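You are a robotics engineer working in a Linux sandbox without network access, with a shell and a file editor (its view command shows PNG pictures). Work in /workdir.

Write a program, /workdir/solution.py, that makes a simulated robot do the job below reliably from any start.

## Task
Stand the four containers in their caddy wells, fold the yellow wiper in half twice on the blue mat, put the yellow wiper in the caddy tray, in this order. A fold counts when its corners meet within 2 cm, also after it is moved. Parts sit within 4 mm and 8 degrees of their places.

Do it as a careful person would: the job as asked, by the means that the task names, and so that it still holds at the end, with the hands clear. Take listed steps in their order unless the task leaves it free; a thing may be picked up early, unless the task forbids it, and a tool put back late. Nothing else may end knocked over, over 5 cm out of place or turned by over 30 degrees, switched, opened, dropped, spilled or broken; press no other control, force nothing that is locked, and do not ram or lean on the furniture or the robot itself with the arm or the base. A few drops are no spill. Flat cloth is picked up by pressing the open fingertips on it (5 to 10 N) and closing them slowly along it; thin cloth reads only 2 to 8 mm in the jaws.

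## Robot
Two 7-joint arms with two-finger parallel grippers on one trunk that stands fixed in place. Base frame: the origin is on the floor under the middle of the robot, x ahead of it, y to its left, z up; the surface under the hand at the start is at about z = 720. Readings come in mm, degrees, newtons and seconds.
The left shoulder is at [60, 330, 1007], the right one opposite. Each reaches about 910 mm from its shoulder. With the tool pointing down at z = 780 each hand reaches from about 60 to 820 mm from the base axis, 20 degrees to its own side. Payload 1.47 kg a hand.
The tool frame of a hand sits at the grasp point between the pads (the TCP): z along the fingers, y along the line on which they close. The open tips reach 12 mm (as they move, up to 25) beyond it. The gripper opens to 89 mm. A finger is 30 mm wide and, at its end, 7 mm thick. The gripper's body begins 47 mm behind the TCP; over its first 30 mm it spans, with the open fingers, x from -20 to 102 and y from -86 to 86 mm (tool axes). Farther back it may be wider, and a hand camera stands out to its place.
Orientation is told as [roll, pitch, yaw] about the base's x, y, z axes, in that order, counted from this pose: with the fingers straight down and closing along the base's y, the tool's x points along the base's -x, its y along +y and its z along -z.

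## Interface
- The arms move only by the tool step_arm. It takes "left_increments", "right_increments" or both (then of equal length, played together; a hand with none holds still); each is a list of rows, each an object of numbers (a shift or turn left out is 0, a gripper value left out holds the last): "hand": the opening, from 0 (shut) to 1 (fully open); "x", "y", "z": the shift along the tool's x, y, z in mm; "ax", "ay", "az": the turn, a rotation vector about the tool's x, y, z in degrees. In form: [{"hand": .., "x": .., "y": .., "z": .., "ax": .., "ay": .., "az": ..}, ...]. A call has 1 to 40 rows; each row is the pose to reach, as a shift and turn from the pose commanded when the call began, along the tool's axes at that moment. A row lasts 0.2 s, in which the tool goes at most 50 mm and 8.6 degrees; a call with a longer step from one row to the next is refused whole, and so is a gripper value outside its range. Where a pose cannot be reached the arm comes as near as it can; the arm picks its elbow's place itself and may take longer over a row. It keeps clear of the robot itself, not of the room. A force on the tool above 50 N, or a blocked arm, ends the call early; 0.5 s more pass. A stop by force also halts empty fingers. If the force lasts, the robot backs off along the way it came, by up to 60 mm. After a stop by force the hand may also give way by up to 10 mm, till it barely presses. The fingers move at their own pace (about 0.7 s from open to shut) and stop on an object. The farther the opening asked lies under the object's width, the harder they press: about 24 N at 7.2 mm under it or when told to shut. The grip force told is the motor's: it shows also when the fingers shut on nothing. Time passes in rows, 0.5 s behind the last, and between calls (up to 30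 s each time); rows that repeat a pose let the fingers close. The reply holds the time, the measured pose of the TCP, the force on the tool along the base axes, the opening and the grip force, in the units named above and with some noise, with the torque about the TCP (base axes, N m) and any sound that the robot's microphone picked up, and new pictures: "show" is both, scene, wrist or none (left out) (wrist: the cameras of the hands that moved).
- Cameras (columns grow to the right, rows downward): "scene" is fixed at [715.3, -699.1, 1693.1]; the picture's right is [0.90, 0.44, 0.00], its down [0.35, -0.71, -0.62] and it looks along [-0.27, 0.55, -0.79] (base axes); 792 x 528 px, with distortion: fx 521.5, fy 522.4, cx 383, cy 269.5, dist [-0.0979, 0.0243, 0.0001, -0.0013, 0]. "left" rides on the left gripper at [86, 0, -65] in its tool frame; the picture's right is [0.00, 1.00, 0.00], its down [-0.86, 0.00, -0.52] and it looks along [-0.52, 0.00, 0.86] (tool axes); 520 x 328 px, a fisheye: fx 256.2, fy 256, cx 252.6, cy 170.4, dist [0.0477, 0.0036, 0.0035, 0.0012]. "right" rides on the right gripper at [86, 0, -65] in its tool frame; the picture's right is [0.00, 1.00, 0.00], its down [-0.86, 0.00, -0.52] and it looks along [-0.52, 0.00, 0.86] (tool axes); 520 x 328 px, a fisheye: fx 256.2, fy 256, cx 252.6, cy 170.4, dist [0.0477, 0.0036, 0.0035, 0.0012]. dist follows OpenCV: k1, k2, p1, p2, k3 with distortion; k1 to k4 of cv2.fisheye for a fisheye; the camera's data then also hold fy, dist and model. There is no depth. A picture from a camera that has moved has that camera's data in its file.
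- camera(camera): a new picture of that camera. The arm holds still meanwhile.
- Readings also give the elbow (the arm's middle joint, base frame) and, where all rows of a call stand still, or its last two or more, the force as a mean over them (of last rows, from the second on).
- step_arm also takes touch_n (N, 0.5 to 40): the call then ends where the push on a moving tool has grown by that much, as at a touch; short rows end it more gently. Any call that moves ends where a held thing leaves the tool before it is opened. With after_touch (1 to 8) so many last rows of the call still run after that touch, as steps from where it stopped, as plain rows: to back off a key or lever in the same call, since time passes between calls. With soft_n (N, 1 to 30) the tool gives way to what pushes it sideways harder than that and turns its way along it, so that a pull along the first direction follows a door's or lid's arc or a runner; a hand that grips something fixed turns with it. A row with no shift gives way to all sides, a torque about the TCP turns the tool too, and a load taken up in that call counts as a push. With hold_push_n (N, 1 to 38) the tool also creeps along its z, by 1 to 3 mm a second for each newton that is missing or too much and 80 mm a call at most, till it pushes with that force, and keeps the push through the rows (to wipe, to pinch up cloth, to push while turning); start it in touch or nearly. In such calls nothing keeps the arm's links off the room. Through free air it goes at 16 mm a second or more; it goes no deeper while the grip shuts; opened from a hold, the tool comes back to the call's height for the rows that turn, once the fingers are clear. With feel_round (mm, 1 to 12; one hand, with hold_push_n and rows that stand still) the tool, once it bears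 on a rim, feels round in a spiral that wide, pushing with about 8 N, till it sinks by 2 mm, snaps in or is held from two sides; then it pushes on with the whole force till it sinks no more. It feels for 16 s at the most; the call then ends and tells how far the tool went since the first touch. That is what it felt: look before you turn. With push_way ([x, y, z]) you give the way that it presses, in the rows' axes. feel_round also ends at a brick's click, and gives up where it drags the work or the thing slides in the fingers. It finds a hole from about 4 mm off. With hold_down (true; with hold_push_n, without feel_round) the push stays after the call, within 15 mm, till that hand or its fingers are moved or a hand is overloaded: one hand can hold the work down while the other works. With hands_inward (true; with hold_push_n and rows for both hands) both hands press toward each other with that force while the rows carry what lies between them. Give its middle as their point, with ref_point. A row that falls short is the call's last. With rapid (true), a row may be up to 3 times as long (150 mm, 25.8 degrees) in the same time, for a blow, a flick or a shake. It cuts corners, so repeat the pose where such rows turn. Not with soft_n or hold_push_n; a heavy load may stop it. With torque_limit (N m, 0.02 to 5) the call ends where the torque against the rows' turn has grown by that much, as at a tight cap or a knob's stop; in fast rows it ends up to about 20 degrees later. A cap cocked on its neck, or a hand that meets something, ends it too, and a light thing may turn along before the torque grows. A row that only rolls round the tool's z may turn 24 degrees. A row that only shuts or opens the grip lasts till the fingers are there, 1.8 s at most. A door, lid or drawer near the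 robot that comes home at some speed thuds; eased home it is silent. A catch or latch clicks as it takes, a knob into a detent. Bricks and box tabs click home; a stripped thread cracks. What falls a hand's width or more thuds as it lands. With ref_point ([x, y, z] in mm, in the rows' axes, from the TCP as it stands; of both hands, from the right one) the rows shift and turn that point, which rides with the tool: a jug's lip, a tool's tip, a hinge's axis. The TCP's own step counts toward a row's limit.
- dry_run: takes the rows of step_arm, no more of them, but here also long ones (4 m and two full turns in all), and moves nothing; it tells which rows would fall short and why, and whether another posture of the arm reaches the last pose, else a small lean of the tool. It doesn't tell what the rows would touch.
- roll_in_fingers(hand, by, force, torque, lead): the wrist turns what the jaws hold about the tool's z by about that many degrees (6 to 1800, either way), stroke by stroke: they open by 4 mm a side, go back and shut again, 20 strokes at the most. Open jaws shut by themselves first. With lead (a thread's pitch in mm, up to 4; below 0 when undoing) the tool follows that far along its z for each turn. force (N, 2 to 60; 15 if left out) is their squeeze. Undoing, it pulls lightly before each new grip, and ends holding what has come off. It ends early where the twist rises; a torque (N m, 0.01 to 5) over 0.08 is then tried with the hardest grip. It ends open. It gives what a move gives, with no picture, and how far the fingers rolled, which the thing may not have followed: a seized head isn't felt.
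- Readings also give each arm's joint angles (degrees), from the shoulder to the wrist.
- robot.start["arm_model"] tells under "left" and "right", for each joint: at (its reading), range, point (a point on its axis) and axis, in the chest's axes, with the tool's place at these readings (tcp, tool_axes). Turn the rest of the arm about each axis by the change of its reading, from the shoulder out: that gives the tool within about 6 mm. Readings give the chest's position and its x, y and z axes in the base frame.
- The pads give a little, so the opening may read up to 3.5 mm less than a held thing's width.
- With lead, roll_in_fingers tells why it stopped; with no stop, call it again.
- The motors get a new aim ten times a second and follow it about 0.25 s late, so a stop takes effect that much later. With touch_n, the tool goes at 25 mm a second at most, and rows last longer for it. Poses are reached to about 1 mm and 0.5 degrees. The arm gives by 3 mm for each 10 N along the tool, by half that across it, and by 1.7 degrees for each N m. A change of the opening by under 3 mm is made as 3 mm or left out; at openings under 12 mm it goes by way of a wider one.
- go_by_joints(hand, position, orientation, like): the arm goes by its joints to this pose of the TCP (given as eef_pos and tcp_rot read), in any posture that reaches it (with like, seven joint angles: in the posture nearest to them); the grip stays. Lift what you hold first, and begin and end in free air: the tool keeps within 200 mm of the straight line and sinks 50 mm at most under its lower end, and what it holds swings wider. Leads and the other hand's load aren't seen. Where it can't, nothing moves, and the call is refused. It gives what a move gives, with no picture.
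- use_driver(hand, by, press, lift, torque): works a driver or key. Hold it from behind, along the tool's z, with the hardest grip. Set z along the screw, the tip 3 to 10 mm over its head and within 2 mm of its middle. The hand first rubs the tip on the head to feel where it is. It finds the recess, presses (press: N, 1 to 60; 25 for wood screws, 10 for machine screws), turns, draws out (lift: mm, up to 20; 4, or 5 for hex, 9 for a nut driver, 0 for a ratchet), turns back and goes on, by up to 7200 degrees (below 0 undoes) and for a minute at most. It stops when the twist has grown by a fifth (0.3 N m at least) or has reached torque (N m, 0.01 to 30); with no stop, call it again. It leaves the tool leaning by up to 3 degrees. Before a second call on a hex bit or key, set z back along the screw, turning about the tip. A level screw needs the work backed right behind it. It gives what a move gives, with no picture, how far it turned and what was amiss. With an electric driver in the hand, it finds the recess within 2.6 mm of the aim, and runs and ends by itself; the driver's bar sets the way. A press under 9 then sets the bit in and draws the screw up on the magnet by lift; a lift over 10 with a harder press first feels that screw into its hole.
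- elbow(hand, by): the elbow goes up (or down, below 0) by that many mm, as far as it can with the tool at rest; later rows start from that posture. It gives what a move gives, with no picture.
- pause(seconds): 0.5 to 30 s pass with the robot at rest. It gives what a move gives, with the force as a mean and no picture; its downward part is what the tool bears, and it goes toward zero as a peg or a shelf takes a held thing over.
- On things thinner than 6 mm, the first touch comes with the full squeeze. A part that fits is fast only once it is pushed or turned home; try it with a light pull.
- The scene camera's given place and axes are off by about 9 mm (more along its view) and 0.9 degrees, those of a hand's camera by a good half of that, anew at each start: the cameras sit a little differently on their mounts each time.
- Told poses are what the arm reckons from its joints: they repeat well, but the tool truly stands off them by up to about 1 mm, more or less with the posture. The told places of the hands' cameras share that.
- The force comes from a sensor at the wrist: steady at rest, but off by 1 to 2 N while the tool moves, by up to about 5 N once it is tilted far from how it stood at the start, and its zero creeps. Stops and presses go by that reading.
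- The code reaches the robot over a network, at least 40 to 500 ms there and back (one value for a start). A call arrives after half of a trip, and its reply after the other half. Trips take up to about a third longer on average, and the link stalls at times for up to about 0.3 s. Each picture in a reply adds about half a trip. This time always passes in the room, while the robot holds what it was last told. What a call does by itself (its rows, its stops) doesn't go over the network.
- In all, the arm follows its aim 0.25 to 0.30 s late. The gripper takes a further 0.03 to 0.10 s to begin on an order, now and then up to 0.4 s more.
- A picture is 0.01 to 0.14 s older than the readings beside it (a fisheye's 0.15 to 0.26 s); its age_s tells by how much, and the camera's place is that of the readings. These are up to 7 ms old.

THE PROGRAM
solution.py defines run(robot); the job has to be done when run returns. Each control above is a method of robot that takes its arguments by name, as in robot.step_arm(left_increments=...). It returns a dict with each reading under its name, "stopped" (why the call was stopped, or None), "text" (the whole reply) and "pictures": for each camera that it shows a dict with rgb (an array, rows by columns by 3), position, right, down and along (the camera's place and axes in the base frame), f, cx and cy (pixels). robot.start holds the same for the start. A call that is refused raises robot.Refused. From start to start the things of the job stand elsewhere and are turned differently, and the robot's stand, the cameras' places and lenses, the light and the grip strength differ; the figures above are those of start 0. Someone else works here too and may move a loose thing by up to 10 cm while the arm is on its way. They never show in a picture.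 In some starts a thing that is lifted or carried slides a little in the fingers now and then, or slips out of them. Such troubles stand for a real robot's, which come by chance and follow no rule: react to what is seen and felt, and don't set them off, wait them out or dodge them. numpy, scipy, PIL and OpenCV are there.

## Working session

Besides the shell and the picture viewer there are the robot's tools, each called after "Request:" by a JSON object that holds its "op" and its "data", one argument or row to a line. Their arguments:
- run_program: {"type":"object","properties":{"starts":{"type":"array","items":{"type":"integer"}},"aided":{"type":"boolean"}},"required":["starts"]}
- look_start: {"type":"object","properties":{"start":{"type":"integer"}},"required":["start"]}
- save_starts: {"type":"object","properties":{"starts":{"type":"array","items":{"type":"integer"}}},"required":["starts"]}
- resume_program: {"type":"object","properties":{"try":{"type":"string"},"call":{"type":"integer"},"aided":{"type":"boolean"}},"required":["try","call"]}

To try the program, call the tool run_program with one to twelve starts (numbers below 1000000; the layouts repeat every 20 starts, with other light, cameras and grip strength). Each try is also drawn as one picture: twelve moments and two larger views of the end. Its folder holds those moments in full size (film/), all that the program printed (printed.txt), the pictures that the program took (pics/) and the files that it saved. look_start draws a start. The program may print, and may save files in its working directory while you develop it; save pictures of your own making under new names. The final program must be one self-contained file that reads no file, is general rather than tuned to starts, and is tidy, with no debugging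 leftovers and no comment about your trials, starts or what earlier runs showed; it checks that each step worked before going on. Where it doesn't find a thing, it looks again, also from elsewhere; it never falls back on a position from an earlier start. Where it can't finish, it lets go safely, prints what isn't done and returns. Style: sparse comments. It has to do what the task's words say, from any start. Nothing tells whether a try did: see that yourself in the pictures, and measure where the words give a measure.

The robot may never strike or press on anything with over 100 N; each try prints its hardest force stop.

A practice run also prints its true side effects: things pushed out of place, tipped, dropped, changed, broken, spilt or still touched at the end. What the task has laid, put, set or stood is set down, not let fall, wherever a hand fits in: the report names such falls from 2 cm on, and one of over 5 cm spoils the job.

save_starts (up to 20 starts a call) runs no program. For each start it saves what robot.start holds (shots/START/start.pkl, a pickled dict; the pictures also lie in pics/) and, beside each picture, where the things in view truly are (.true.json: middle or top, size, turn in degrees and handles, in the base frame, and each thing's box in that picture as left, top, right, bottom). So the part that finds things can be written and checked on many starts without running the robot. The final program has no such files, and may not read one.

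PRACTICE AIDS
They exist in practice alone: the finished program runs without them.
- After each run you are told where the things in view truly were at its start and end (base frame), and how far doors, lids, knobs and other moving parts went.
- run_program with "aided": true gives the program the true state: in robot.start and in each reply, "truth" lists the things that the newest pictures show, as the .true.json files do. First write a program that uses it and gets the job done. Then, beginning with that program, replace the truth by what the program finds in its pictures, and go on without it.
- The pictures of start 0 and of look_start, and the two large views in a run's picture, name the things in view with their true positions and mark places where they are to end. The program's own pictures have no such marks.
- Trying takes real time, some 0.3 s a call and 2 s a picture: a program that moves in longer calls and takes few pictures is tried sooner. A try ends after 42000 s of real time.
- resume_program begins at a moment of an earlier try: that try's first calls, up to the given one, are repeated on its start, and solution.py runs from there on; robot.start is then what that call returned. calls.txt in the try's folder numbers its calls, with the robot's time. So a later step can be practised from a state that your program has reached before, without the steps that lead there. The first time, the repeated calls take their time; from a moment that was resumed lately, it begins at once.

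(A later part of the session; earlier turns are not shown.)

View /workdir/dev/sheet_scene_0.png

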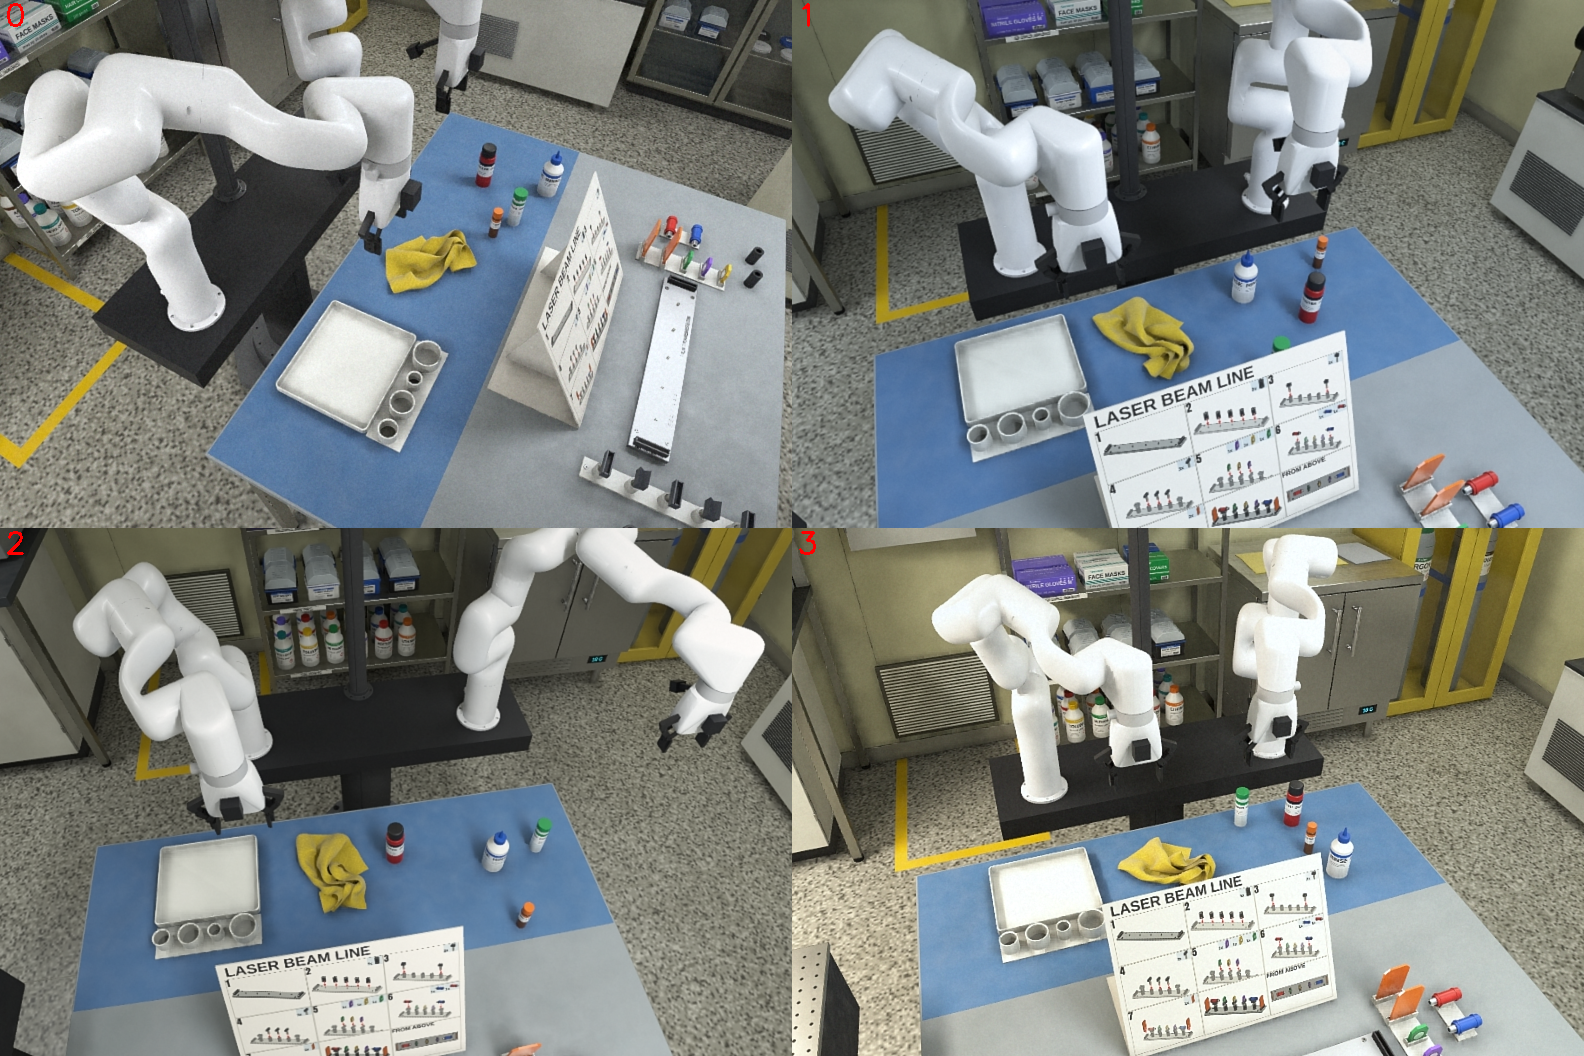

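View /workdir/dev/sheet_scene_4.png

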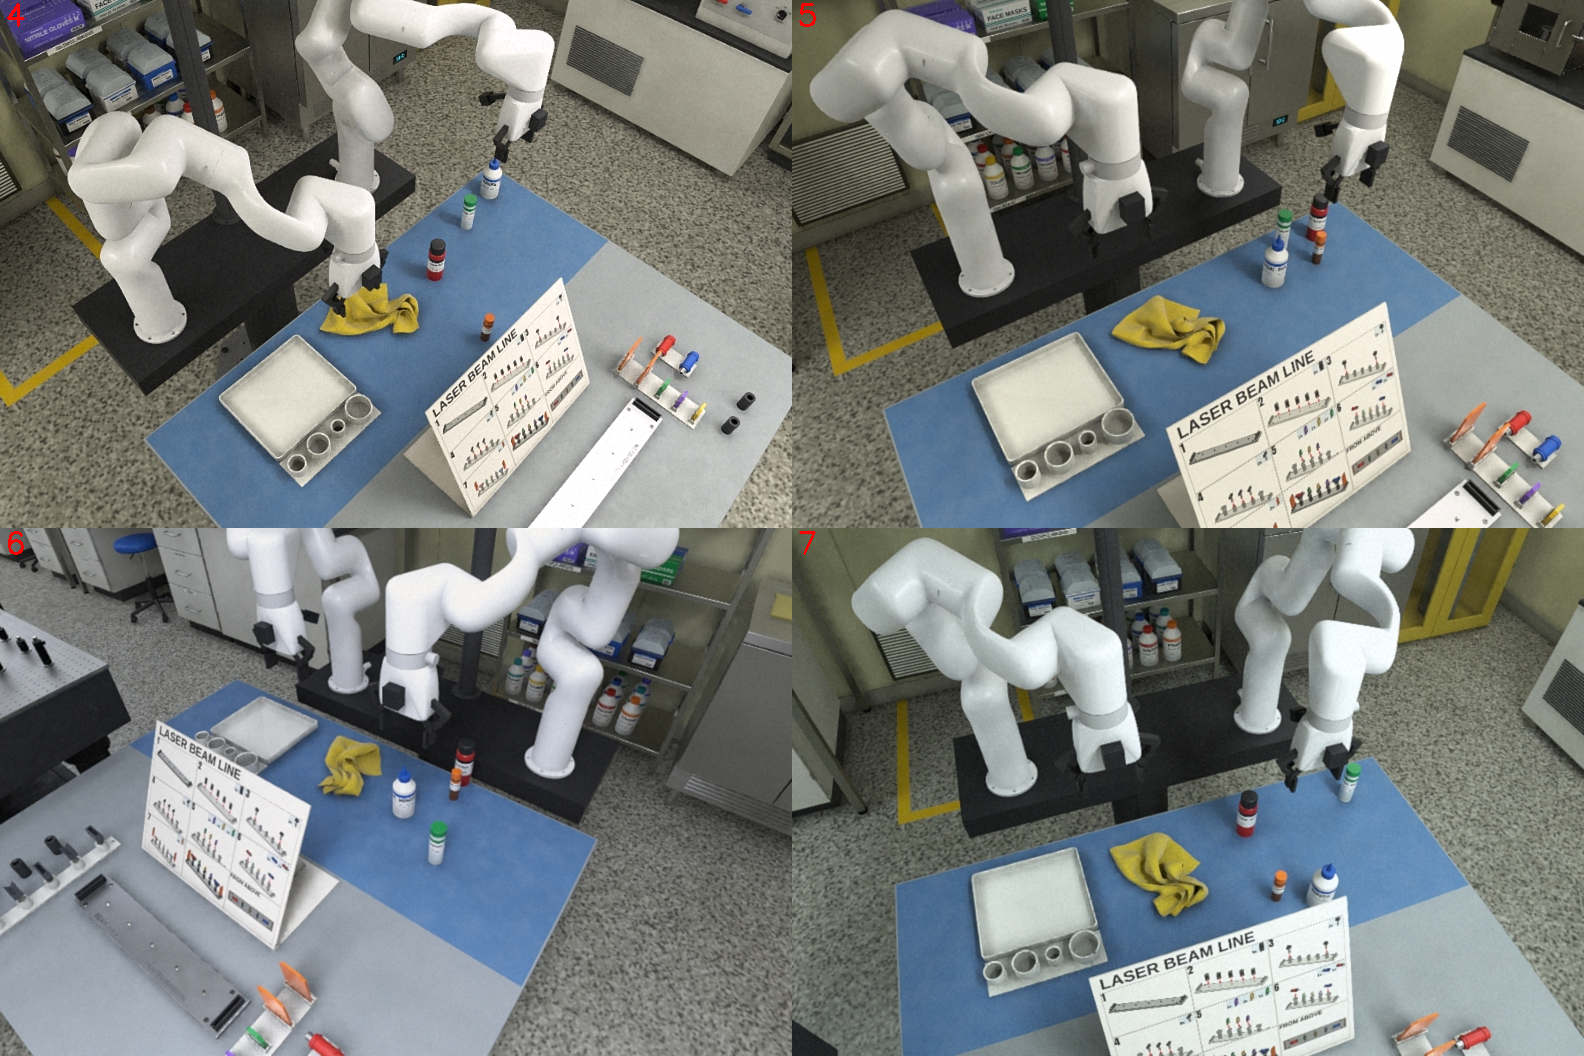

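View /workdir/dev/sheet_right_0.png

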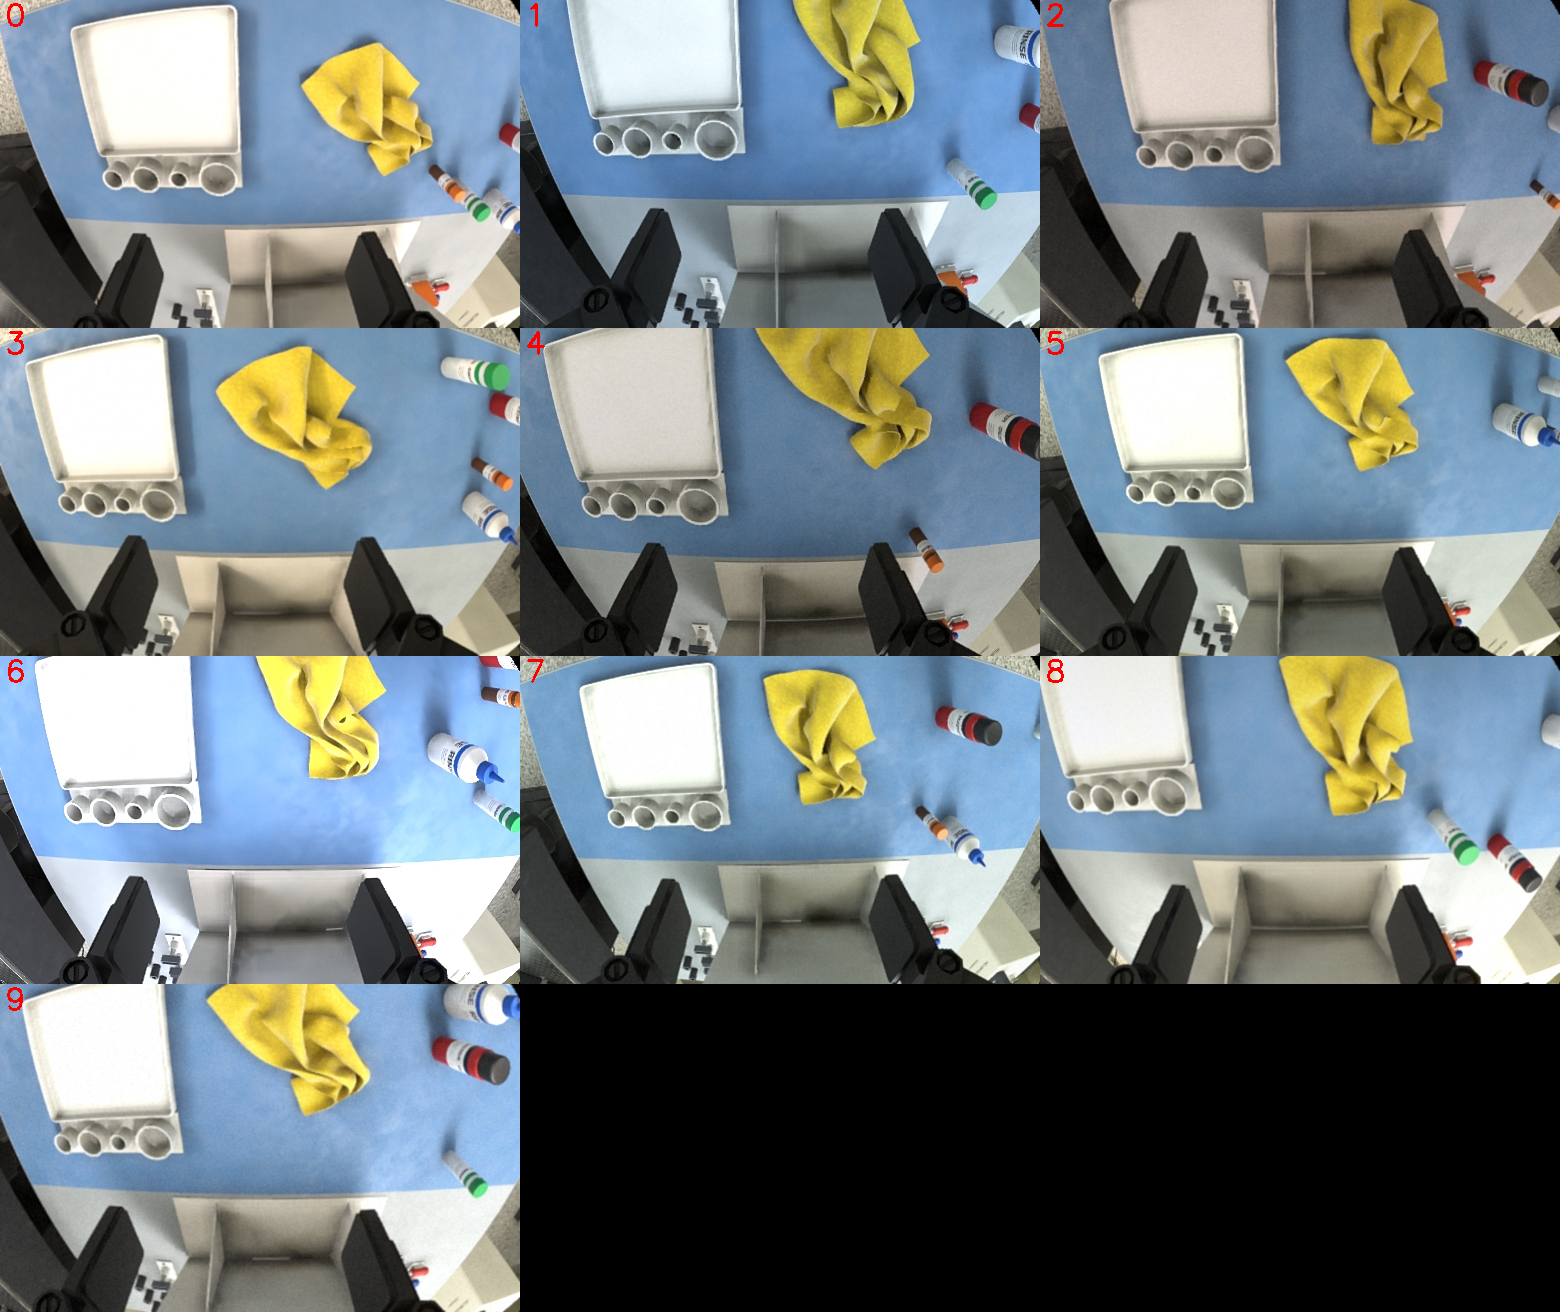

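View /workdir/dev/sheet_left_0.png

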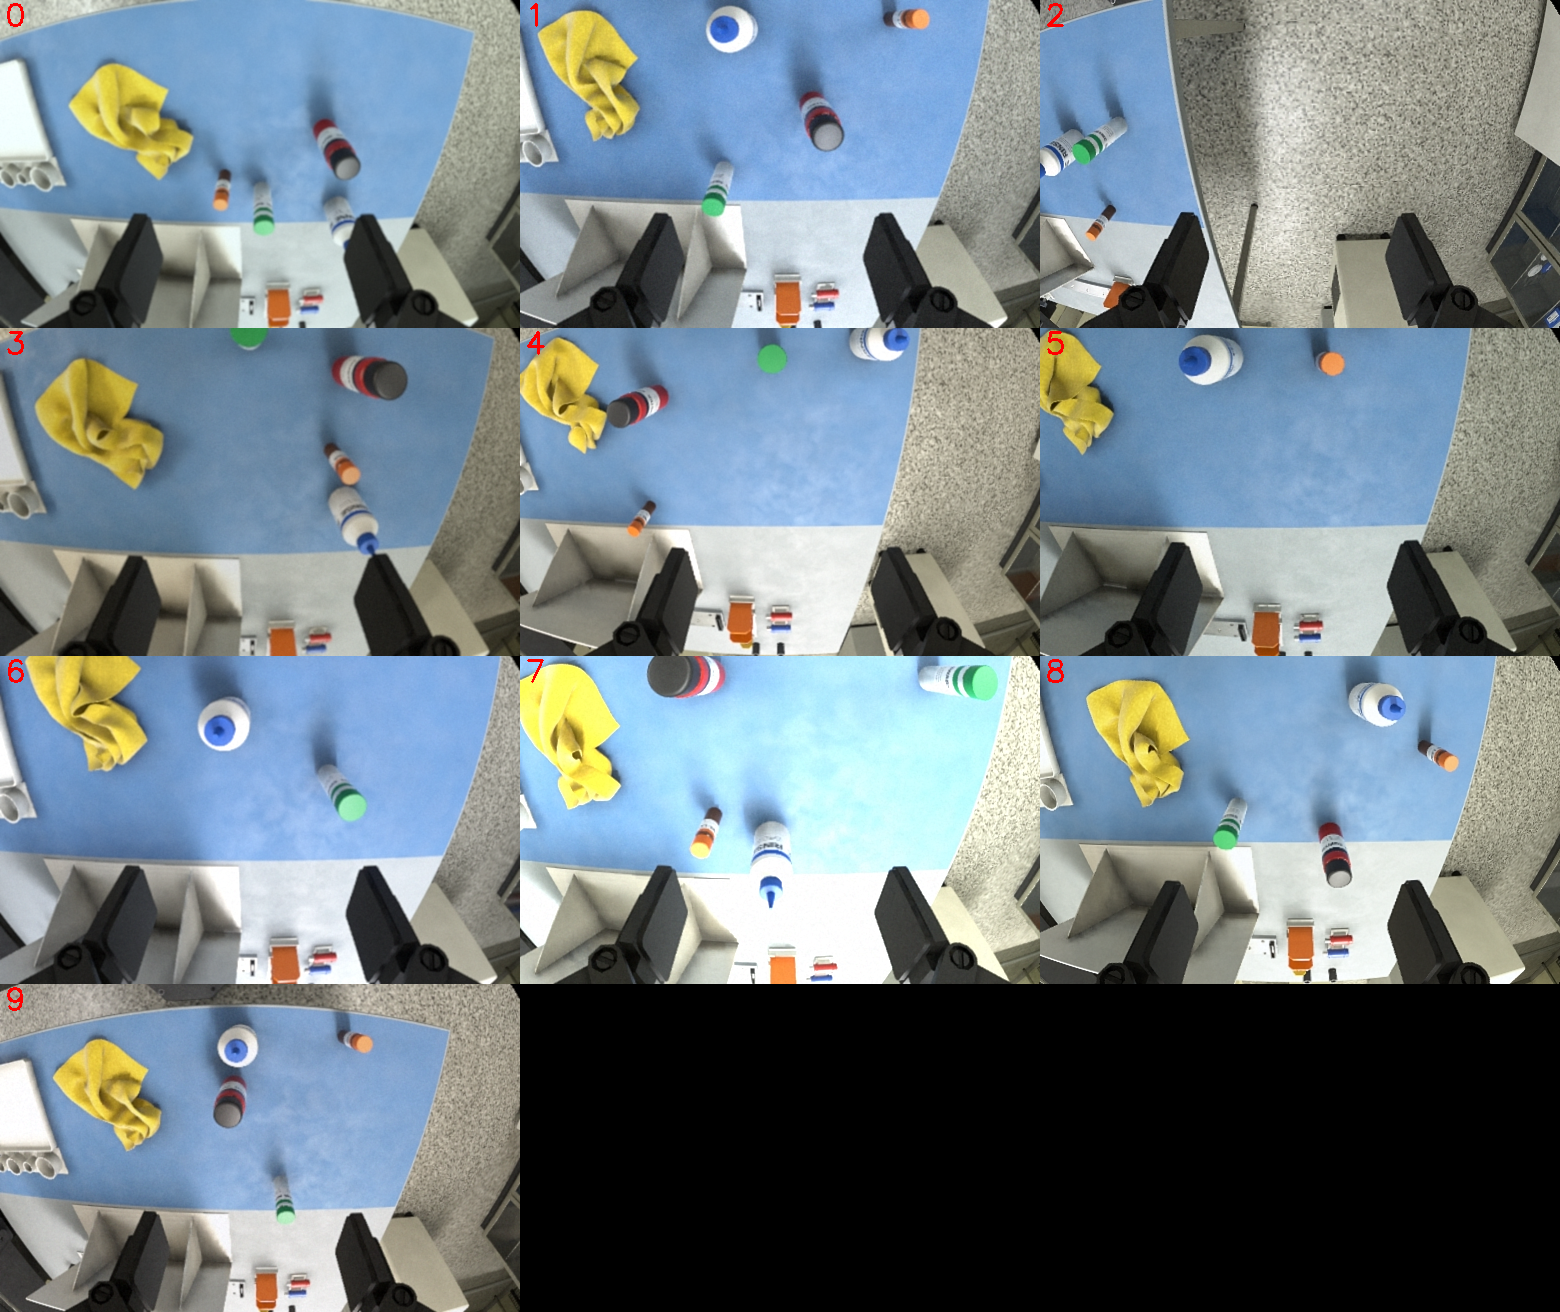

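```bash
cd /workdir; python3 -c "
import pickle
for s in range(20):
    st=pickle.load(open(f'shots/{s}/start.pkl','rb'))
    print(s, st['left_eef_pos'], st['left_tcp_rot'], st['left_joint angles'], '|', st['right_joint angles'], st['right_tcp_rot'], st['pictures']['left']['f'], st['pictures']['right']['f'], st['pictures']['left']['rgb'].shape, st['pictures']['left']['model'])
"
cat > dev/lib0.py <<'E'
import pickle
import time
import cv2
import numpy as np
from scipy.spatial.transform import Rotation as Rot

DOWN = np.diag([-1.0, 1.0, -1.0])
def rot_of(rpy):
    return Rot.from_euler("xyz", rpy, degrees=True).as_matrix() @ DOWN
def down(yaw=0.0, pitch=0.0, roll=0.0):
    return rot_of([roll, pitch, yaw])

class Bot:
    def __init__(self, robot):
        self.robot = robot
        self.r = robot.start
        self.n = 0
        self.t0 = time.time()
    def pose(self, h):
        return np.array(self.r[h + "_eef_pos"], float), rot_of(self.r[h + "_tcp_rot"])
    def note(self, tag=""):
        r = self.r
        print(tag, "t", r["t"], "wall %.0f" % (time.time() - self.t0), "stop", r["stopped"])
        for h in ("left", "right"):
            print("   ", h, r[h + "_eef_pos"], r[h + "_tcp_rot"], "F", r[h + "_force"], "w", r[h + "_grip_width"], r[h + "_gripper_force"], r[h + "_joint angles"])
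    def rows(self, h, poses, hand=None):
        p0, R0 = self.pose(h)
        out = []
        for i, (p, R) in enumerate(poses):
            d = R0.T @ (p - p0)
            a = Rot.from_matrix(R0.T @ R).as_rotvec(degrees=True)
            row = dict(x=d[0], y=d[1], z=d[2], ax=a[0], ay=a[1], az=a[2])
            if hand is not None:
                row["hand"] = hand
            out.append({k: float(v) for k, v in row.items()})
        return out
    def step(self, **kw):
        self.r = self.robot.step_arm(**kw)
        return self.r
    def move(self, goals, speed=200.0, hand=None, turn=40.0, **kw):
        n = 1
        legs = {}
        for h, (p, R) in goals.items():
            p0, R0 = self.pose(h)
            p = np.array(p, float)
            R = R0 if R is None else R
            w = Rot.from_matrix(R0.T @ R).as_rotvec()
            legs[h] = p0, R0, p, w
            n = max(n, int(np.ceil(np.linalg.norm(p - p0) / (speed * .2))), int(np.ceil(np.degrees(np.linalg.norm(w)) / (turn * .2))))
        ps = {h: [(p0 + (p - p0) * s, R0 @ Rot.from_rotvec(w * s).as_matrix()) for s in np.arange(1, n + 1) / n] for h, (p0, R0, p, w) in legs.items()}
        return self.play(ps, hand, **kw)
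    def play(self, ps, hand=None, **kw):
        n = len(next(iter(ps.values())))
        for i in range(0, n, 40):
            a = {h + "_increments": self.rows(h, v[i:i + 40], hand) for h, v in ps.items()}
            k = dict(kw)
            if i + 40 < n:
                k.pop("show", None)
            self.step(**a, **k)
            if self.r["stopped"]:
                break
        return self.r
    def snap(self, cam, tag=None):
        r = self.robot.camera(camera=cam)
        self.n += 1
        keep = {k: v for k, v in r.items()}
        pickle.dump(keep, open("snap_%02d_%s.pkl" % (self.n, tag or cam), "wb"))
        self.last = r
        return r
    def thing(self, name, r=None):
        for t in (r or self.last).get("truth", []):
            if t["name"] == name:
                return t
E
cat > dev/e1.py <<'E'
def run(robot):
    b = Bot(robot)
    print(robot.start.keys())
    print(robot.start["truth"])
    tr = robot.start["truth"]
    tray = np.array(b.thing("caddy tray", robot.start)["top"])
    wells = tray + [135, 0, 0]
    b.move({"right": ([wells[0] - 20, wells[1], 900], down(0))}); b.note("over wells"); print(b.r["text"])
    r = b.snap("right"); print(r["text"]); print(r.keys())
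    b.move({"right": ([wells[0] - 10, wells[1], 820], down(0))}); b.note("low"); b.snap("right")
    b.move({"right": ([wells[0], wells[1], 880], down(-90))}); b.note("yaw-90"); b.snap("right")
    b.move({"right": ([wells[0]-50, wells[1], 900], down(-170))}); b.note("yaw-170"); b.snap("right")
    b.move({"right": ([wells[0]-50, wells[1], 900], down(-45))}); b.note("yaw-45"); b.snap("right")
    c = np.array(b.thing("yellow wiper", robot.start)["centre"])
    b.move({"left": ([c[0] + 10, c[1], 880], down(0))}); b.note("cloth"); b.snap("left")
    b.move({"left": ([c[0] - 20, c[1], 950], down(0))})
    for name in ["rinse bottle", "duster can", "swab canister", "lens fluid vial"]:
        c = np.array(b.thing(name, robot.start)["centre"])
        b.move({"left": ([c[0] - 50, c[1], 910], down(20))}); b.note(name); b.snap("left")
E
cat dev/lib0.py dev/e1.py > solution.py
```

```text
0 [398.5, 235.2, 1040.8] [-0.1, 0.1, 0.1] [36.3, -26.2, -16.9, 128.7, -7.4, 76.6, -157.1] | [83.2, -20.3, -51.1, 121.3, -16.5, 72.4, -141.0] [0.0, 0.0, 0.0] 256.2 256.2 (328, 520, 3) fisheye
1 [429.2, 173.8, 1024.1] [0.0, 0.1, 0.0] [39.3, -15.4, -14.6, 122.9, -4.0, 72.1, -153.6] | [88.7, -35.0, -61.3, 125.4, -31.4, 75.5, -138.9] [0.0, 0.0, 0.0] 256.2 256.2 (328, 520, 3) fisheye
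2 [466.7, 646.7, 1005.5] [-0.1, 0.1, 0.0] [-35.1, 7.7, -3.0, 101.3, 0.5, 71.2, 141.8] | [-81.0, 30.3, 100.4, 108.2, -30.3, 79.4, -152.6] [0.1, -0.1, -0.2] 256.2 256.2 (328, 520, 3) fisheye
3 [442.5, 135.5, 1006.9] [0.0, 0.0, 0.0] [40.2, -9.3, -12.4, 120.1, -2.1, 68.9, -151.3] | [83.0, -21.9, -51.3, 123.5, -18.1, 71.6, -140.6] [-0.2, 0.0, 0.3] 256.2 256.2 (328, 520, 3) fisheye
4 [464.2, 441.3, 1055.6] [0.0, 0.0, -0.1] [-82.1, -23.5, 55.5, 114.0, 19.5, 80.4, 147.5] | [27.4, 2.7, 7.1, 113.8, -0.4, 63.5, -145.4] [0.0, 0.0, 0.0] 256.2 256.2 (328, 520, 3) fisheye
5 [493.5, 314.1, 1002.8] [0.0, -0.1, 0.0] [76.1, -22.5, -65.1, 119.0, -21.4, 72.0, -160.3] | [83.1, -20.8, -49.6, 116.9, -16.1, 77.3, -141.0] [0.0, -0.1, 0.1] 256.2 256.2 (328, 520, 3) fisheye
6 [442.7, 135.3, 994.8] [0.0, 0.0, 0.0] [40.1, -8.8, -12.4, 121.7, -2.0, 67.0, -151.3] | [80.8, -29.6, -49.8, 126.5, -23.0, 74.9, -138.7] [0.0, 0.0, 0.0] 256.2 256.2 (328, 520, 3) fisheye
7 [478.4, 237.5, 970.9] [0.0, 0.0, 0.0] [91.1, -27.0, -69.4, 123.6, -27.1, 68.9, -145.6] | [83.4, -17.2, -49.3, 112.4, -13.2, 79.3, -142.2] [0.0, 0.0, 0.1] 256.2 256.2 (328, 520, 3) fisheye
8 [448.6, 288.4, 1046.1] [-0.2, 0.0, -0.1] [54.2, -23.5, -40.0, 121.0, -15.0, 77.8, -160.3] | [21.3, 4.7, 15.6, 107.7, -1.5, 67.9, -142.5] [-0.2, 0.0, -0.1] 256.2 256.2 (328, 520, 3) fisheye
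9 [380.5, 263.7, 1065.6] [0.0, 0.0, 0.0] [58.8, -37.9, -33.7, 127.4, -19.9, 85.7, -147.4] | [28.8, 0.6, 5.2, 107.5, -0.1, 71.9, -145.9] [0.0, 0.0, 0.0] 256.2 256.2 (328, 520, 3) fisheye
10 [475.2, 242.7, 968.5] [0.0, 0.0, 0.0] [89.8, -27.8, -68.6, 124.5, -27.8, 68.9, -145.6] | [16.6, -1.2, 5.6, 119.3, 0.1, 61.7, -157.8] [0.0, -0.1, 0.0] 256.2 256.2 (328, 520, 3) fisheye
11 [453.5, 91.8, 971.7] [0.0, 0.0, 0.0] [26.8, -1.9, 4.3, 118.3, 0.1, 63.6, -148.9] | [-55.3, 41.1, 83.2, 98.3, -41.5, 79.3, -144.9] [0.1, 0.1, 0.0] 256.2 256.2 (328, 520, 3) fisheye
12 [443.8, 675.1, 1002.2] [0.0, 0.0, 0.0] [-38.7, 7.7, -3.6, 101.8, 0.5, 70.5, 137.6] | [79.8, -31.9, -48.5, 126.0, -24.0, 77.5, -138.5] [0.0, 0.0, 0.0] 256.2 256.2 (328, 520, 3) fisheye
13 [410.9, 212.5, 1063.0] [-0.1, -0.1, -0.2] [37.4, -22.2, -15.5, 122.2, -5.8, 79.2, -156.1] | [73.6, -8.6, -52.1, 119.6, -7.4, 66.0, -155.2] [0.0, 0.1, 0.0] 256.2 256.2 (328, 520, 3) fisheye
14 [202.5, 704.2, 1038.9] [0.0, 0.0, 0.0] [-67.8, -15.2, -1.1, 120.9, -0.3, 74.3, 111.1] | [40.0, 16.5, 4.8, 94.9, -1.3, 68.7, -134.8] [0.1, 0.1, -0.1] 256.2 256.2 (328, 520, 3) fisheye
15 [471.6, 250.8, 969.1] [-0.1, 0.0, 0.1] [87.6, -29.3, -67.2, 125.4, -28.7, 69.4, -145.6] | [77.4, -17.5, -60.2, 121.6, -16.4, 68.1, -155.4] [-0.1, 0.0, 0.1] 256.2 256.2 (328, 520, 3) fisheye
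16 [478.5, 340.9, 1016.9] [0.0, 0.0, 0.0] [-61.3, -20.0, 52.5, 120.2, 16.4, 72.9, 164.5] | [27.0, -1.8, 5.3, 109.6, 0.2, 72.3, -147.7] [0.0, 0.0, 0.0] 256.2 256.2 (328, 520, 3) fisheye
17 [467.8, 256.9, 965.3] [0.0, 0.0, 0.0] [86.1, -30.2, -66.4, 126.7, -29.5, 69.1, -145.7] | [32.5, -6.0, -3.1, 116.2, -0.3, 69.8, -150.4] [0.0, 0.0, 0.0] 256.2 256.2 (328, 520, 3) fisheye
18 [594.0, 200.7, 958.5] [0.0, 0.0, 0.0] [-27.9, 22.0, 48.7, 98.2, -17.7, 67.8, -154.4] | [79.1, -33.6, -47.7, 126.1, -24.6, 79.0, -138.4] [0.0, 0.0, 0.0] 256.2 256.2 (328, 520, 3) fisheye
19 [449.6, 108.9, 1009.5] [0.0, 0.1, 0.1] [27.1, -5.5, 2.3, 116.0, 0.2, 69.6, -150.6] | [73.7, -43.7, -41.7, 125.9, -27.4, 89.5, -138.9] [0.0, -0.1, -0.1] 256.2 256.2 (328, 520, 3) fisheye
```

Request:
{"op": "run_program", "data": {
  "starts": [0],
  "aided": true
}}

```text
start 0: the program ran to its end; ended at 27 s after 21 calls; force stops 0; side effects: none; picture: runs/002_start0/film.png
truly, at the start (base frame, mm): rinse bottle middle [641.0, 405.0, 790.0], turned -30.0 degrees; swab canister middle [596.0, 254.0, 773.0], turned 19.0 degrees; duster can middle [476.0, 356.0, 782.0], turned 165.0 degrees; lens fluid vial middle [564.0, 187.0, 764.0], turned -22.0 degrees; yellow wiper middle [467.0, 45.0, 735.0], its own corners [[489.0, 86.0, 721.0], [565.0, 67.0, 740.0], [402.0, -49.0, 721.0], [407.0, 104.0, 721.0]], 30% lying open; blue mat top [480.0, 20.0, 720.0], turned -90.0 degrees; caddy tray top [420.0, -290.0, 724.0], turned -90.0 degrees; wipe-down caddy middle [456.0, -290.0, 737.0], turned -90.0 degrees; laser line leaflet middle [791.0, 0.0, 853.0], turned 90.0 degrees
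truly, at the end (base frame, mm): rinse bottle middle [641.0, 405.0, 790.0], turned -30.0 degrees; swab canister middle [596.0, 254.0, 773.0], turned 19.0 degrees; duster can middle [476.0, 356.0, 782.0], turned 165.0 degrees; lens fluid vial middle [564.0, 187.0, 764.0], turned -22.0 degrees; yellow wiper middle [467.0, 45.0, 735.0], its own corners [[489.0, 86.0, 721.0], [565.0, 67.0, 740.0], [402.0, -49.0, 721.0], [407.0, 104.0, 721.0]], 30% lying open; blue mat top [480.0, 20.0, 720.0], turned -90.0 degrees; caddy tray top [420.0, -290.0, 724.0], turned -90.0 degrees; wipe-down caddy middle [456.0, -290.0, 737.0], turned -90.0 degrees; laser line leaflet middle [791.0, 0.0, 853.0], turned 90.0 degrees; beam shield middle [920.0, 305.0, 775.0], turned 180.0 degrees
.4, 0.0, 0.2] w 88.8 0.0 [36.3, -26.2, -16.9, 128.7, -7.4, 76.6, -157.1]
    right [545.3, -290.2, 819.5] [0.0, 0.0, 0.0] F [0.1, -0.2, -0.2] w 88.8 0.1 [5.7, 15.4, -1.1, 123.8, 0.4, 40.8, -175.7]
yaw-90 t 7.1 wall 7 stop None
    left [398.5, 235.2, 1040.8] [-0.1, 0.1, 0.1] F [-0.2, 0.0, 0.4] w 88.8 0.0 [36.3, -26.2, -16.9, 128.7, -7.4, 76.6, -157.1]
    right [554.1, -290.7, 880.4] [0.2, 0.2, -90.3] F [-0.1, 0.0, -0.2] w 88.8 0.0 [13.8, 10.7, -9.7, 119.0, 2.5, 50.2, -87.1]
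yaw-170 t 10.0 wall 10 stop None
    left [398.5, 235.1, 1040.8] [-0.1, 0.1, 0.1] F [-0.1, -0.2, 0.2] w 88.8 0.1 [36.3, -26.2, -16.9, 128.7, -7.4, 76.7, -157.1]
    right [505.1, -289.7, 899.4] [0.1, -0.1, -169.6] F [0.1, -0.1, 0.0] w 88.8 0.0 [17.8, 0.6, -12.6, 128.0, 0.0, 51.5, -5.2]
yaw-45 t 14.0 wall 14 stop None
    left [398.5, 235.2, 1040.8] [-0.1, 0.1, 0.1] F [0.1, 0.2, -0.2] w 88.8 0.2 [36.3, -26.2, -16.9, 128.7, -7.4, 76.6, -157.1]
    right [505.2, -290.5, 900.5] [-0.3, 0.0, -45.0] F [0.0, 0.1, -0.1] w 88.8 0.1 [15.9, 0.6, -10.7, 127.8, -0.1, 51.8, -129.9]
cloth t 16.3 wall 17 stop None
    left [477.3, 44.4, 879.6] [0.1, 0.2, 0.2] F [0.2, -0.7, -0.1] w 88.8 0.1 [43.4, 12.8, -9.5, 116.3, 2.7, 51.3, -147.4]
    right [505.0, -290.5, 900.4] [-0.3, 0.0, -45.1] F [0.2, 0.1, 0.2] w 88.8 0.1 [15.9, 0.6, -10.7, 127.8, -0.1, 51.8, -129.7]
rinse bottle t 20.6 wall 21 stop None
    left [589.8, 406.4, 911.1] [-0.1, -0.1, 20.2] F [-0.2, -0.1, 0.1] w 88.8 0.1 [18.8, 17.4, -29.8, 106.9, 10.2, 58.2, -175.1]
    right [504.9, -290.2, 900.5] [-0.3, 0.0, -45.1] F [0.2, 0.0, -0.1] w 88.8 0.0 [15.9, 0.6, -10.7, 127.8, -0.1, 51.9, -129.6]
duster can t 22.5 wall 24 stop None
    left [425.9, 355.3, 909.3] [0.0, -0.2, 20.1] F [0.3, -0.2, 0.1] w 88.8 0.1 [22.4, -17.5, -25.5, 143.2, -9.4, 52.8, -156.3]
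    right [504.9, -290.3, 900.4] [-0.3, 0.0, -45.1] F [0.1, 0.1, 0.0] w 88.8 0.1 [15.9, 0.6, -10.7, 127.8, -0.1, 51.9, -129.6]
swab canister t 24.9 wall 27 stop None
    left [545.6, 254.9, 909.2] [0.1, 0.1, 19.7] F [0.0, 0.0, 0.0] w 88.8 0.1 [28.7, 8.2, -20.7, 117.5, 3.4, 55.0, -154.0]
    right [504.9, -290.2, 900.4] [-0.3, 0.0, -45.1] F [0.0, 0.1, -0.2] w 88.8 0.1 [15.9, 0.6, -10.7, 127.8, -0.1, 51.9, -129.6]
lens fluid vial t 27.0 wall 29 stop None
    left [515.2, 186.0, 910.2] [0.1, 0.1, 20.2] F [-0.2, -0.1, 0.1] w 88.8 0.0 [33.5, 5.4, -16.3, 120.5, 1.8, 54.4, -143.6]
    right [505.0, -290.1, 900.5] [-0.3, 0.0, -45.1] F [0.0, 0.2, -0.2] w 88.8 0.1 [15.9, 0.6, -10.7, 127.8, -0.1, 51.9, -129.6]
```

```bash
cd /workdir; ls -R runs/002_start0 | head -70; head -c 3500 runs/002_start0/printed.txt | tail -c 2000; cat runs/002_start0/calls.txt | head
```

```text
runs/002_start0:
calls.txt
film
film.png
pics
printed.txt
snap_01_right.pkl
snap_02_right.pkl
snap_03_right.pkl
snap_04_right.pkl
snap_05_right.pkl
snap_06_left.pkl
snap_07_left.pkl
snap_08_left.pkl
snap_09_left.pkl
snap_10_left.pkl
solution.py

runs/002_start0/film:
00_0s.png
01_0s.png
02_7s.png
03_7s.png
04_14s.png
05_14s.png
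06_21s.png
07_21s.png
08_27s.png
09_27s.png
10_27s.png
11_27s.png

runs/002_start0/pics:
000_left.json
000_left.png
000_right.json
000_right.png
000_scene.json
000_scene.png
002_right.json
002_right.png
004_right.json
004_right.png
007_right.json
007_right.png
009_right.json
009_right.png
012_right.json
012_right.png
014_left.json
014_left.png
018_left.json
018_left.png
020_left.json
020_left.png
022_left.json
022_left.png
025_left.json
025_left.png
290.0, 737.0], 'size': [234.0, 278.0, 34.0], 'yaw': -90.0, 'tilt': 0, 'foot_top_z': [720.0, 754.0]}, {'name': 'laser line leaflet', 'centre': [791.0, 0.0, 853.0], 'size': [420.0, 193.0, 265.0], 'yaw': 90.0, 'tilt': 0, 'foot_top_z': [720.0, 985.0]}]
over wells t 2.4 wall 2 stop None
    left [398.4, 235.1, 1040.8] [-0.1, 0.0, 0.1] F [0.0, 0.0, 0.6] w 88.8 0.1 [36.3, -26.2, -16.9, 128.7, -7.4, 76.6, -157.1]
    right [535.5, -289.5, 900.7] [-0.1, 0.0, 0.1] F [0.1, 0.1, 0.3] w 88.8 0.1 [6.2, 5.7, -1.3, 121.6, 0.1, 52.7, -175.3]
t: 2.4
left_eef_pos: [398.4, 235.1, 1040.8]
left_tcp_rot: [-0.1, 0.0, 0.1]
left_force: [0.0, 0.0, 0.6]
left_wrist_torque: [0.02, -0.01, 0.0]
left_grip_width: 88.8
left_gripper_force: 0.1
left_joint angles: [36.3, -26.2, -16.9, 128.7, -7.4, 76.6, -157.1]
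left_elbow: [1.0, 392.0, 1292.0]
right_eef_pos: [535.5, -289.5, 900.7]
right_tcp_rot: [-0.1, 0.0, 0.1]
right_force: [0.1, 0.1, 0.3]
right_wrist_torque: [-0.01, 0.01, 0.0]
right_grip_width: 88.8
right_gripper_force: 0.1
right_joint angles: [6.2, 5.7, -1.3, 121.6, 0.1, 52.7, -175.3]
right_elbow: [141.0, -322.1, 1292.8]
right joints allow a turn about the tool's z of: [350.0, 0.0]
chest position: [0.0, -0.1, 1006.9]
chest axes: [[1.0, 0.0, 0.0], [0.0, 1.0, 0.0], [0.0, 0.0, 1.0]]
taken
dict_keys(['stopped', 'text', 'taken', 'truth', 'pictures'])
low t 3.8 wall 4 stop None
    left [398.5, 235.2, 1040.8] [-0.1, 0.1, 0.1] F [-0.4, 0.0, 0.2] w 88.8 0.0 [36.3, -26.2, -16.9, 128.7, -7.4, 76.6, -157.1]
    right [545.3, -290.2, 819.5] [0.0, 0.0, 0.0] F [0.1, -0.2, -0.2] w 88.8 0.1 [5.7, 15.4, -1.1, 123.8, 0.4, 40.8, -175.7]
yaw-90 t 7.1 wall 7 stop None
    left [398.5, 235.2, 1040.8] [-0.1, 0.1, 0.1] F [-0.2, 0.0, 0.4] w 88.8 0.0 [36.3, -26.2, -16.9, 128.7, -7.4, 76.6, -157.1]
    right [554.1, -290.7, 880.4] [0.2, 0.2, -90.3] F [-0.1, 0.0, -0.2] w 88.8 0.0 [13.8, 10.7, -9.7, 119.0, 2.5, 50.2, -87.1]
yaw-170 t 10.0 wall 10 stop None
    left [398.5, 235.1, 1040.8] [-0.1, 0.1, 0.1] F [-0.1, -0.2, 0.2] w 881 2.4 s step_arm
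2 2.5 s camera
3 3.8 s step_arm
4 4.0 s camera
5 7.1 s step_arm
6 7.2 s camera
7 10.0 s step_arm
8 10.1 s camera
9 14.0 s step_arm
10 14.2 s camera
```

```bash
cd /workdir; cat > dev/mont.py <<'E'
import sys, cv2, numpy as np, os
def mont(out, files, cols=3, scale=1.0):
    ims=[cv2.imread(f) if isinstance(f,str) else f for f in files]
    ims=[cv2.resize(i,None,fx=scale,fy=scale,interpolation=cv2.INTER_CUBIC if scale>1 else cv2.INTER_AREA) for i in ims]
    h=max(i.shape[0] for i in ims); w=max(i.shape[1] for i in ims)
    rows=(len(ims)+cols-1)//cols
    sh=np.zeros((rows*h,cols*w,3),np.uint8)
    for k,i in enumerate(ims):
        if isinstance(files[k],str): cv2.putText(i,os.path.basename(files[k])[:-4],(3,14),0,.5,(0,0,255),1)
        sh[k//cols*h:k//cols*h+i.shape[0],k%cols*w:k%cols*w+i.shape[1]]=i
    cv2.imwrite(out,sh)
if __name__=='__main__':
    mont('/workdir/dev/m.png', sys.argv[3:], int(sys.argv[1]), float(sys.argv[2]))
E
cd runs/002_start0/pics; python3 ../../../dev/mont.py 3 1 002_right.png 004_right.png 007_right.png 009_right.png 012_right.png 014_left.png 018_left.png 020_left.png 022_left.png
```

```text
(no output)
```

View /workdir/dev/m.png

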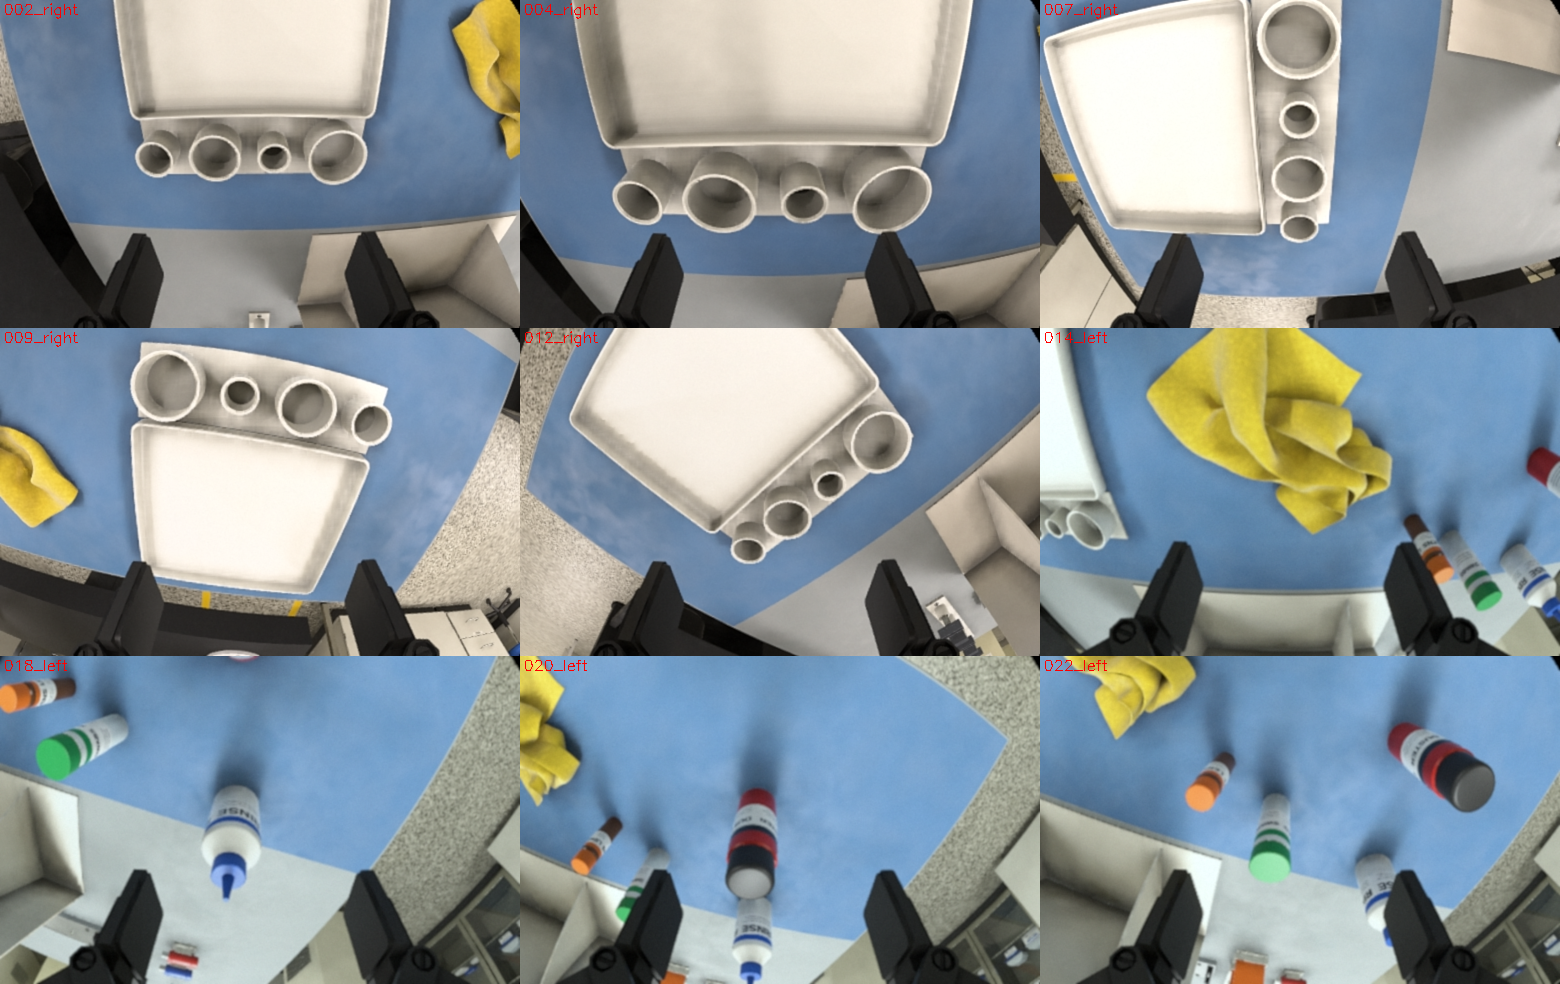

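```bash
cd /workdir; cat > dev/e2.py <<'E'
def grip(b, h, v, n=4, **kw):
    return b.step(**{h + "_increments": [dict(hand=v)] * n}, **kw)
def run(robot):
    b = Bot(robot)
    w = b.thing("yellow wiper", robot.start)
    C = np.array(w["own_corners"])
    b.move({"left": ([450, 130, 950], down(0))})
    b.move({"right": ([580, -150, 800], down(-45))})
    for o in (1, .7, .45, .3, .15, 0):
        b.move({"right": ([580, -150, 752], down(-45))}, hand=o); grip(b, "right", o)
        b.move({"right": ([580, -150, 725], down(-45))}, touch_n=3, speed=10); 
        print("touch", o, b.r["right_eef_pos"], b.r["right_force"], b.r["right_grip_width"], b.r["stopped"])
    b.move({"right": ([580, -150, 820], down(-45))}, hand=.45)
    c = C[2]
    d = np.array(w["centre"]) - c; d[2] = 0; d /= np.linalg.norm(d)
    yaw = np.degrees(np.arctan2(d[1], d[0])) - 90
    print("yaw", yaw)
    p = c + d * 22
    b.move({"right": ([p[0], p[1], 820], down(yaw))}); b.snap("right")
    b.move({"right": ([p[0], p[1], 752], down(yaw))}); b.note("pre"); b.snap("right")
    b.move({"right": ([p[0], p[1], 735], down(yaw))}, touch_n=3, speed=10); b.note("touch")
    b.step(right_increments=[dict(hand=.45)] * 3 + [dict(hand=float(v)) for v in np.linspace(.45, 0, 12)] + [dict(hand=0)] * 3, hold_push_n=7); b.note("pinch"); print(b.r["text"]); b.snap("right")
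    p, R = b.pose("right")
    b.move({"right": (p + [0, 0, 60], R)}, speed=100); b.note("lift"); b.snap("right")
    b.move({"right": ([430, -60, 1130], R)}, speed=150); b.note("lift"); b.snap("right"); 
    b.snap("scene"); print(b.thing("yellow wiper"))
    robot.pause(seconds=3)
    b.snap("scene"); print(b.thing("yellow wiper"))
E
cat dev/lib0.py dev/e2.py > solution.py
```

```text
(no output)
```

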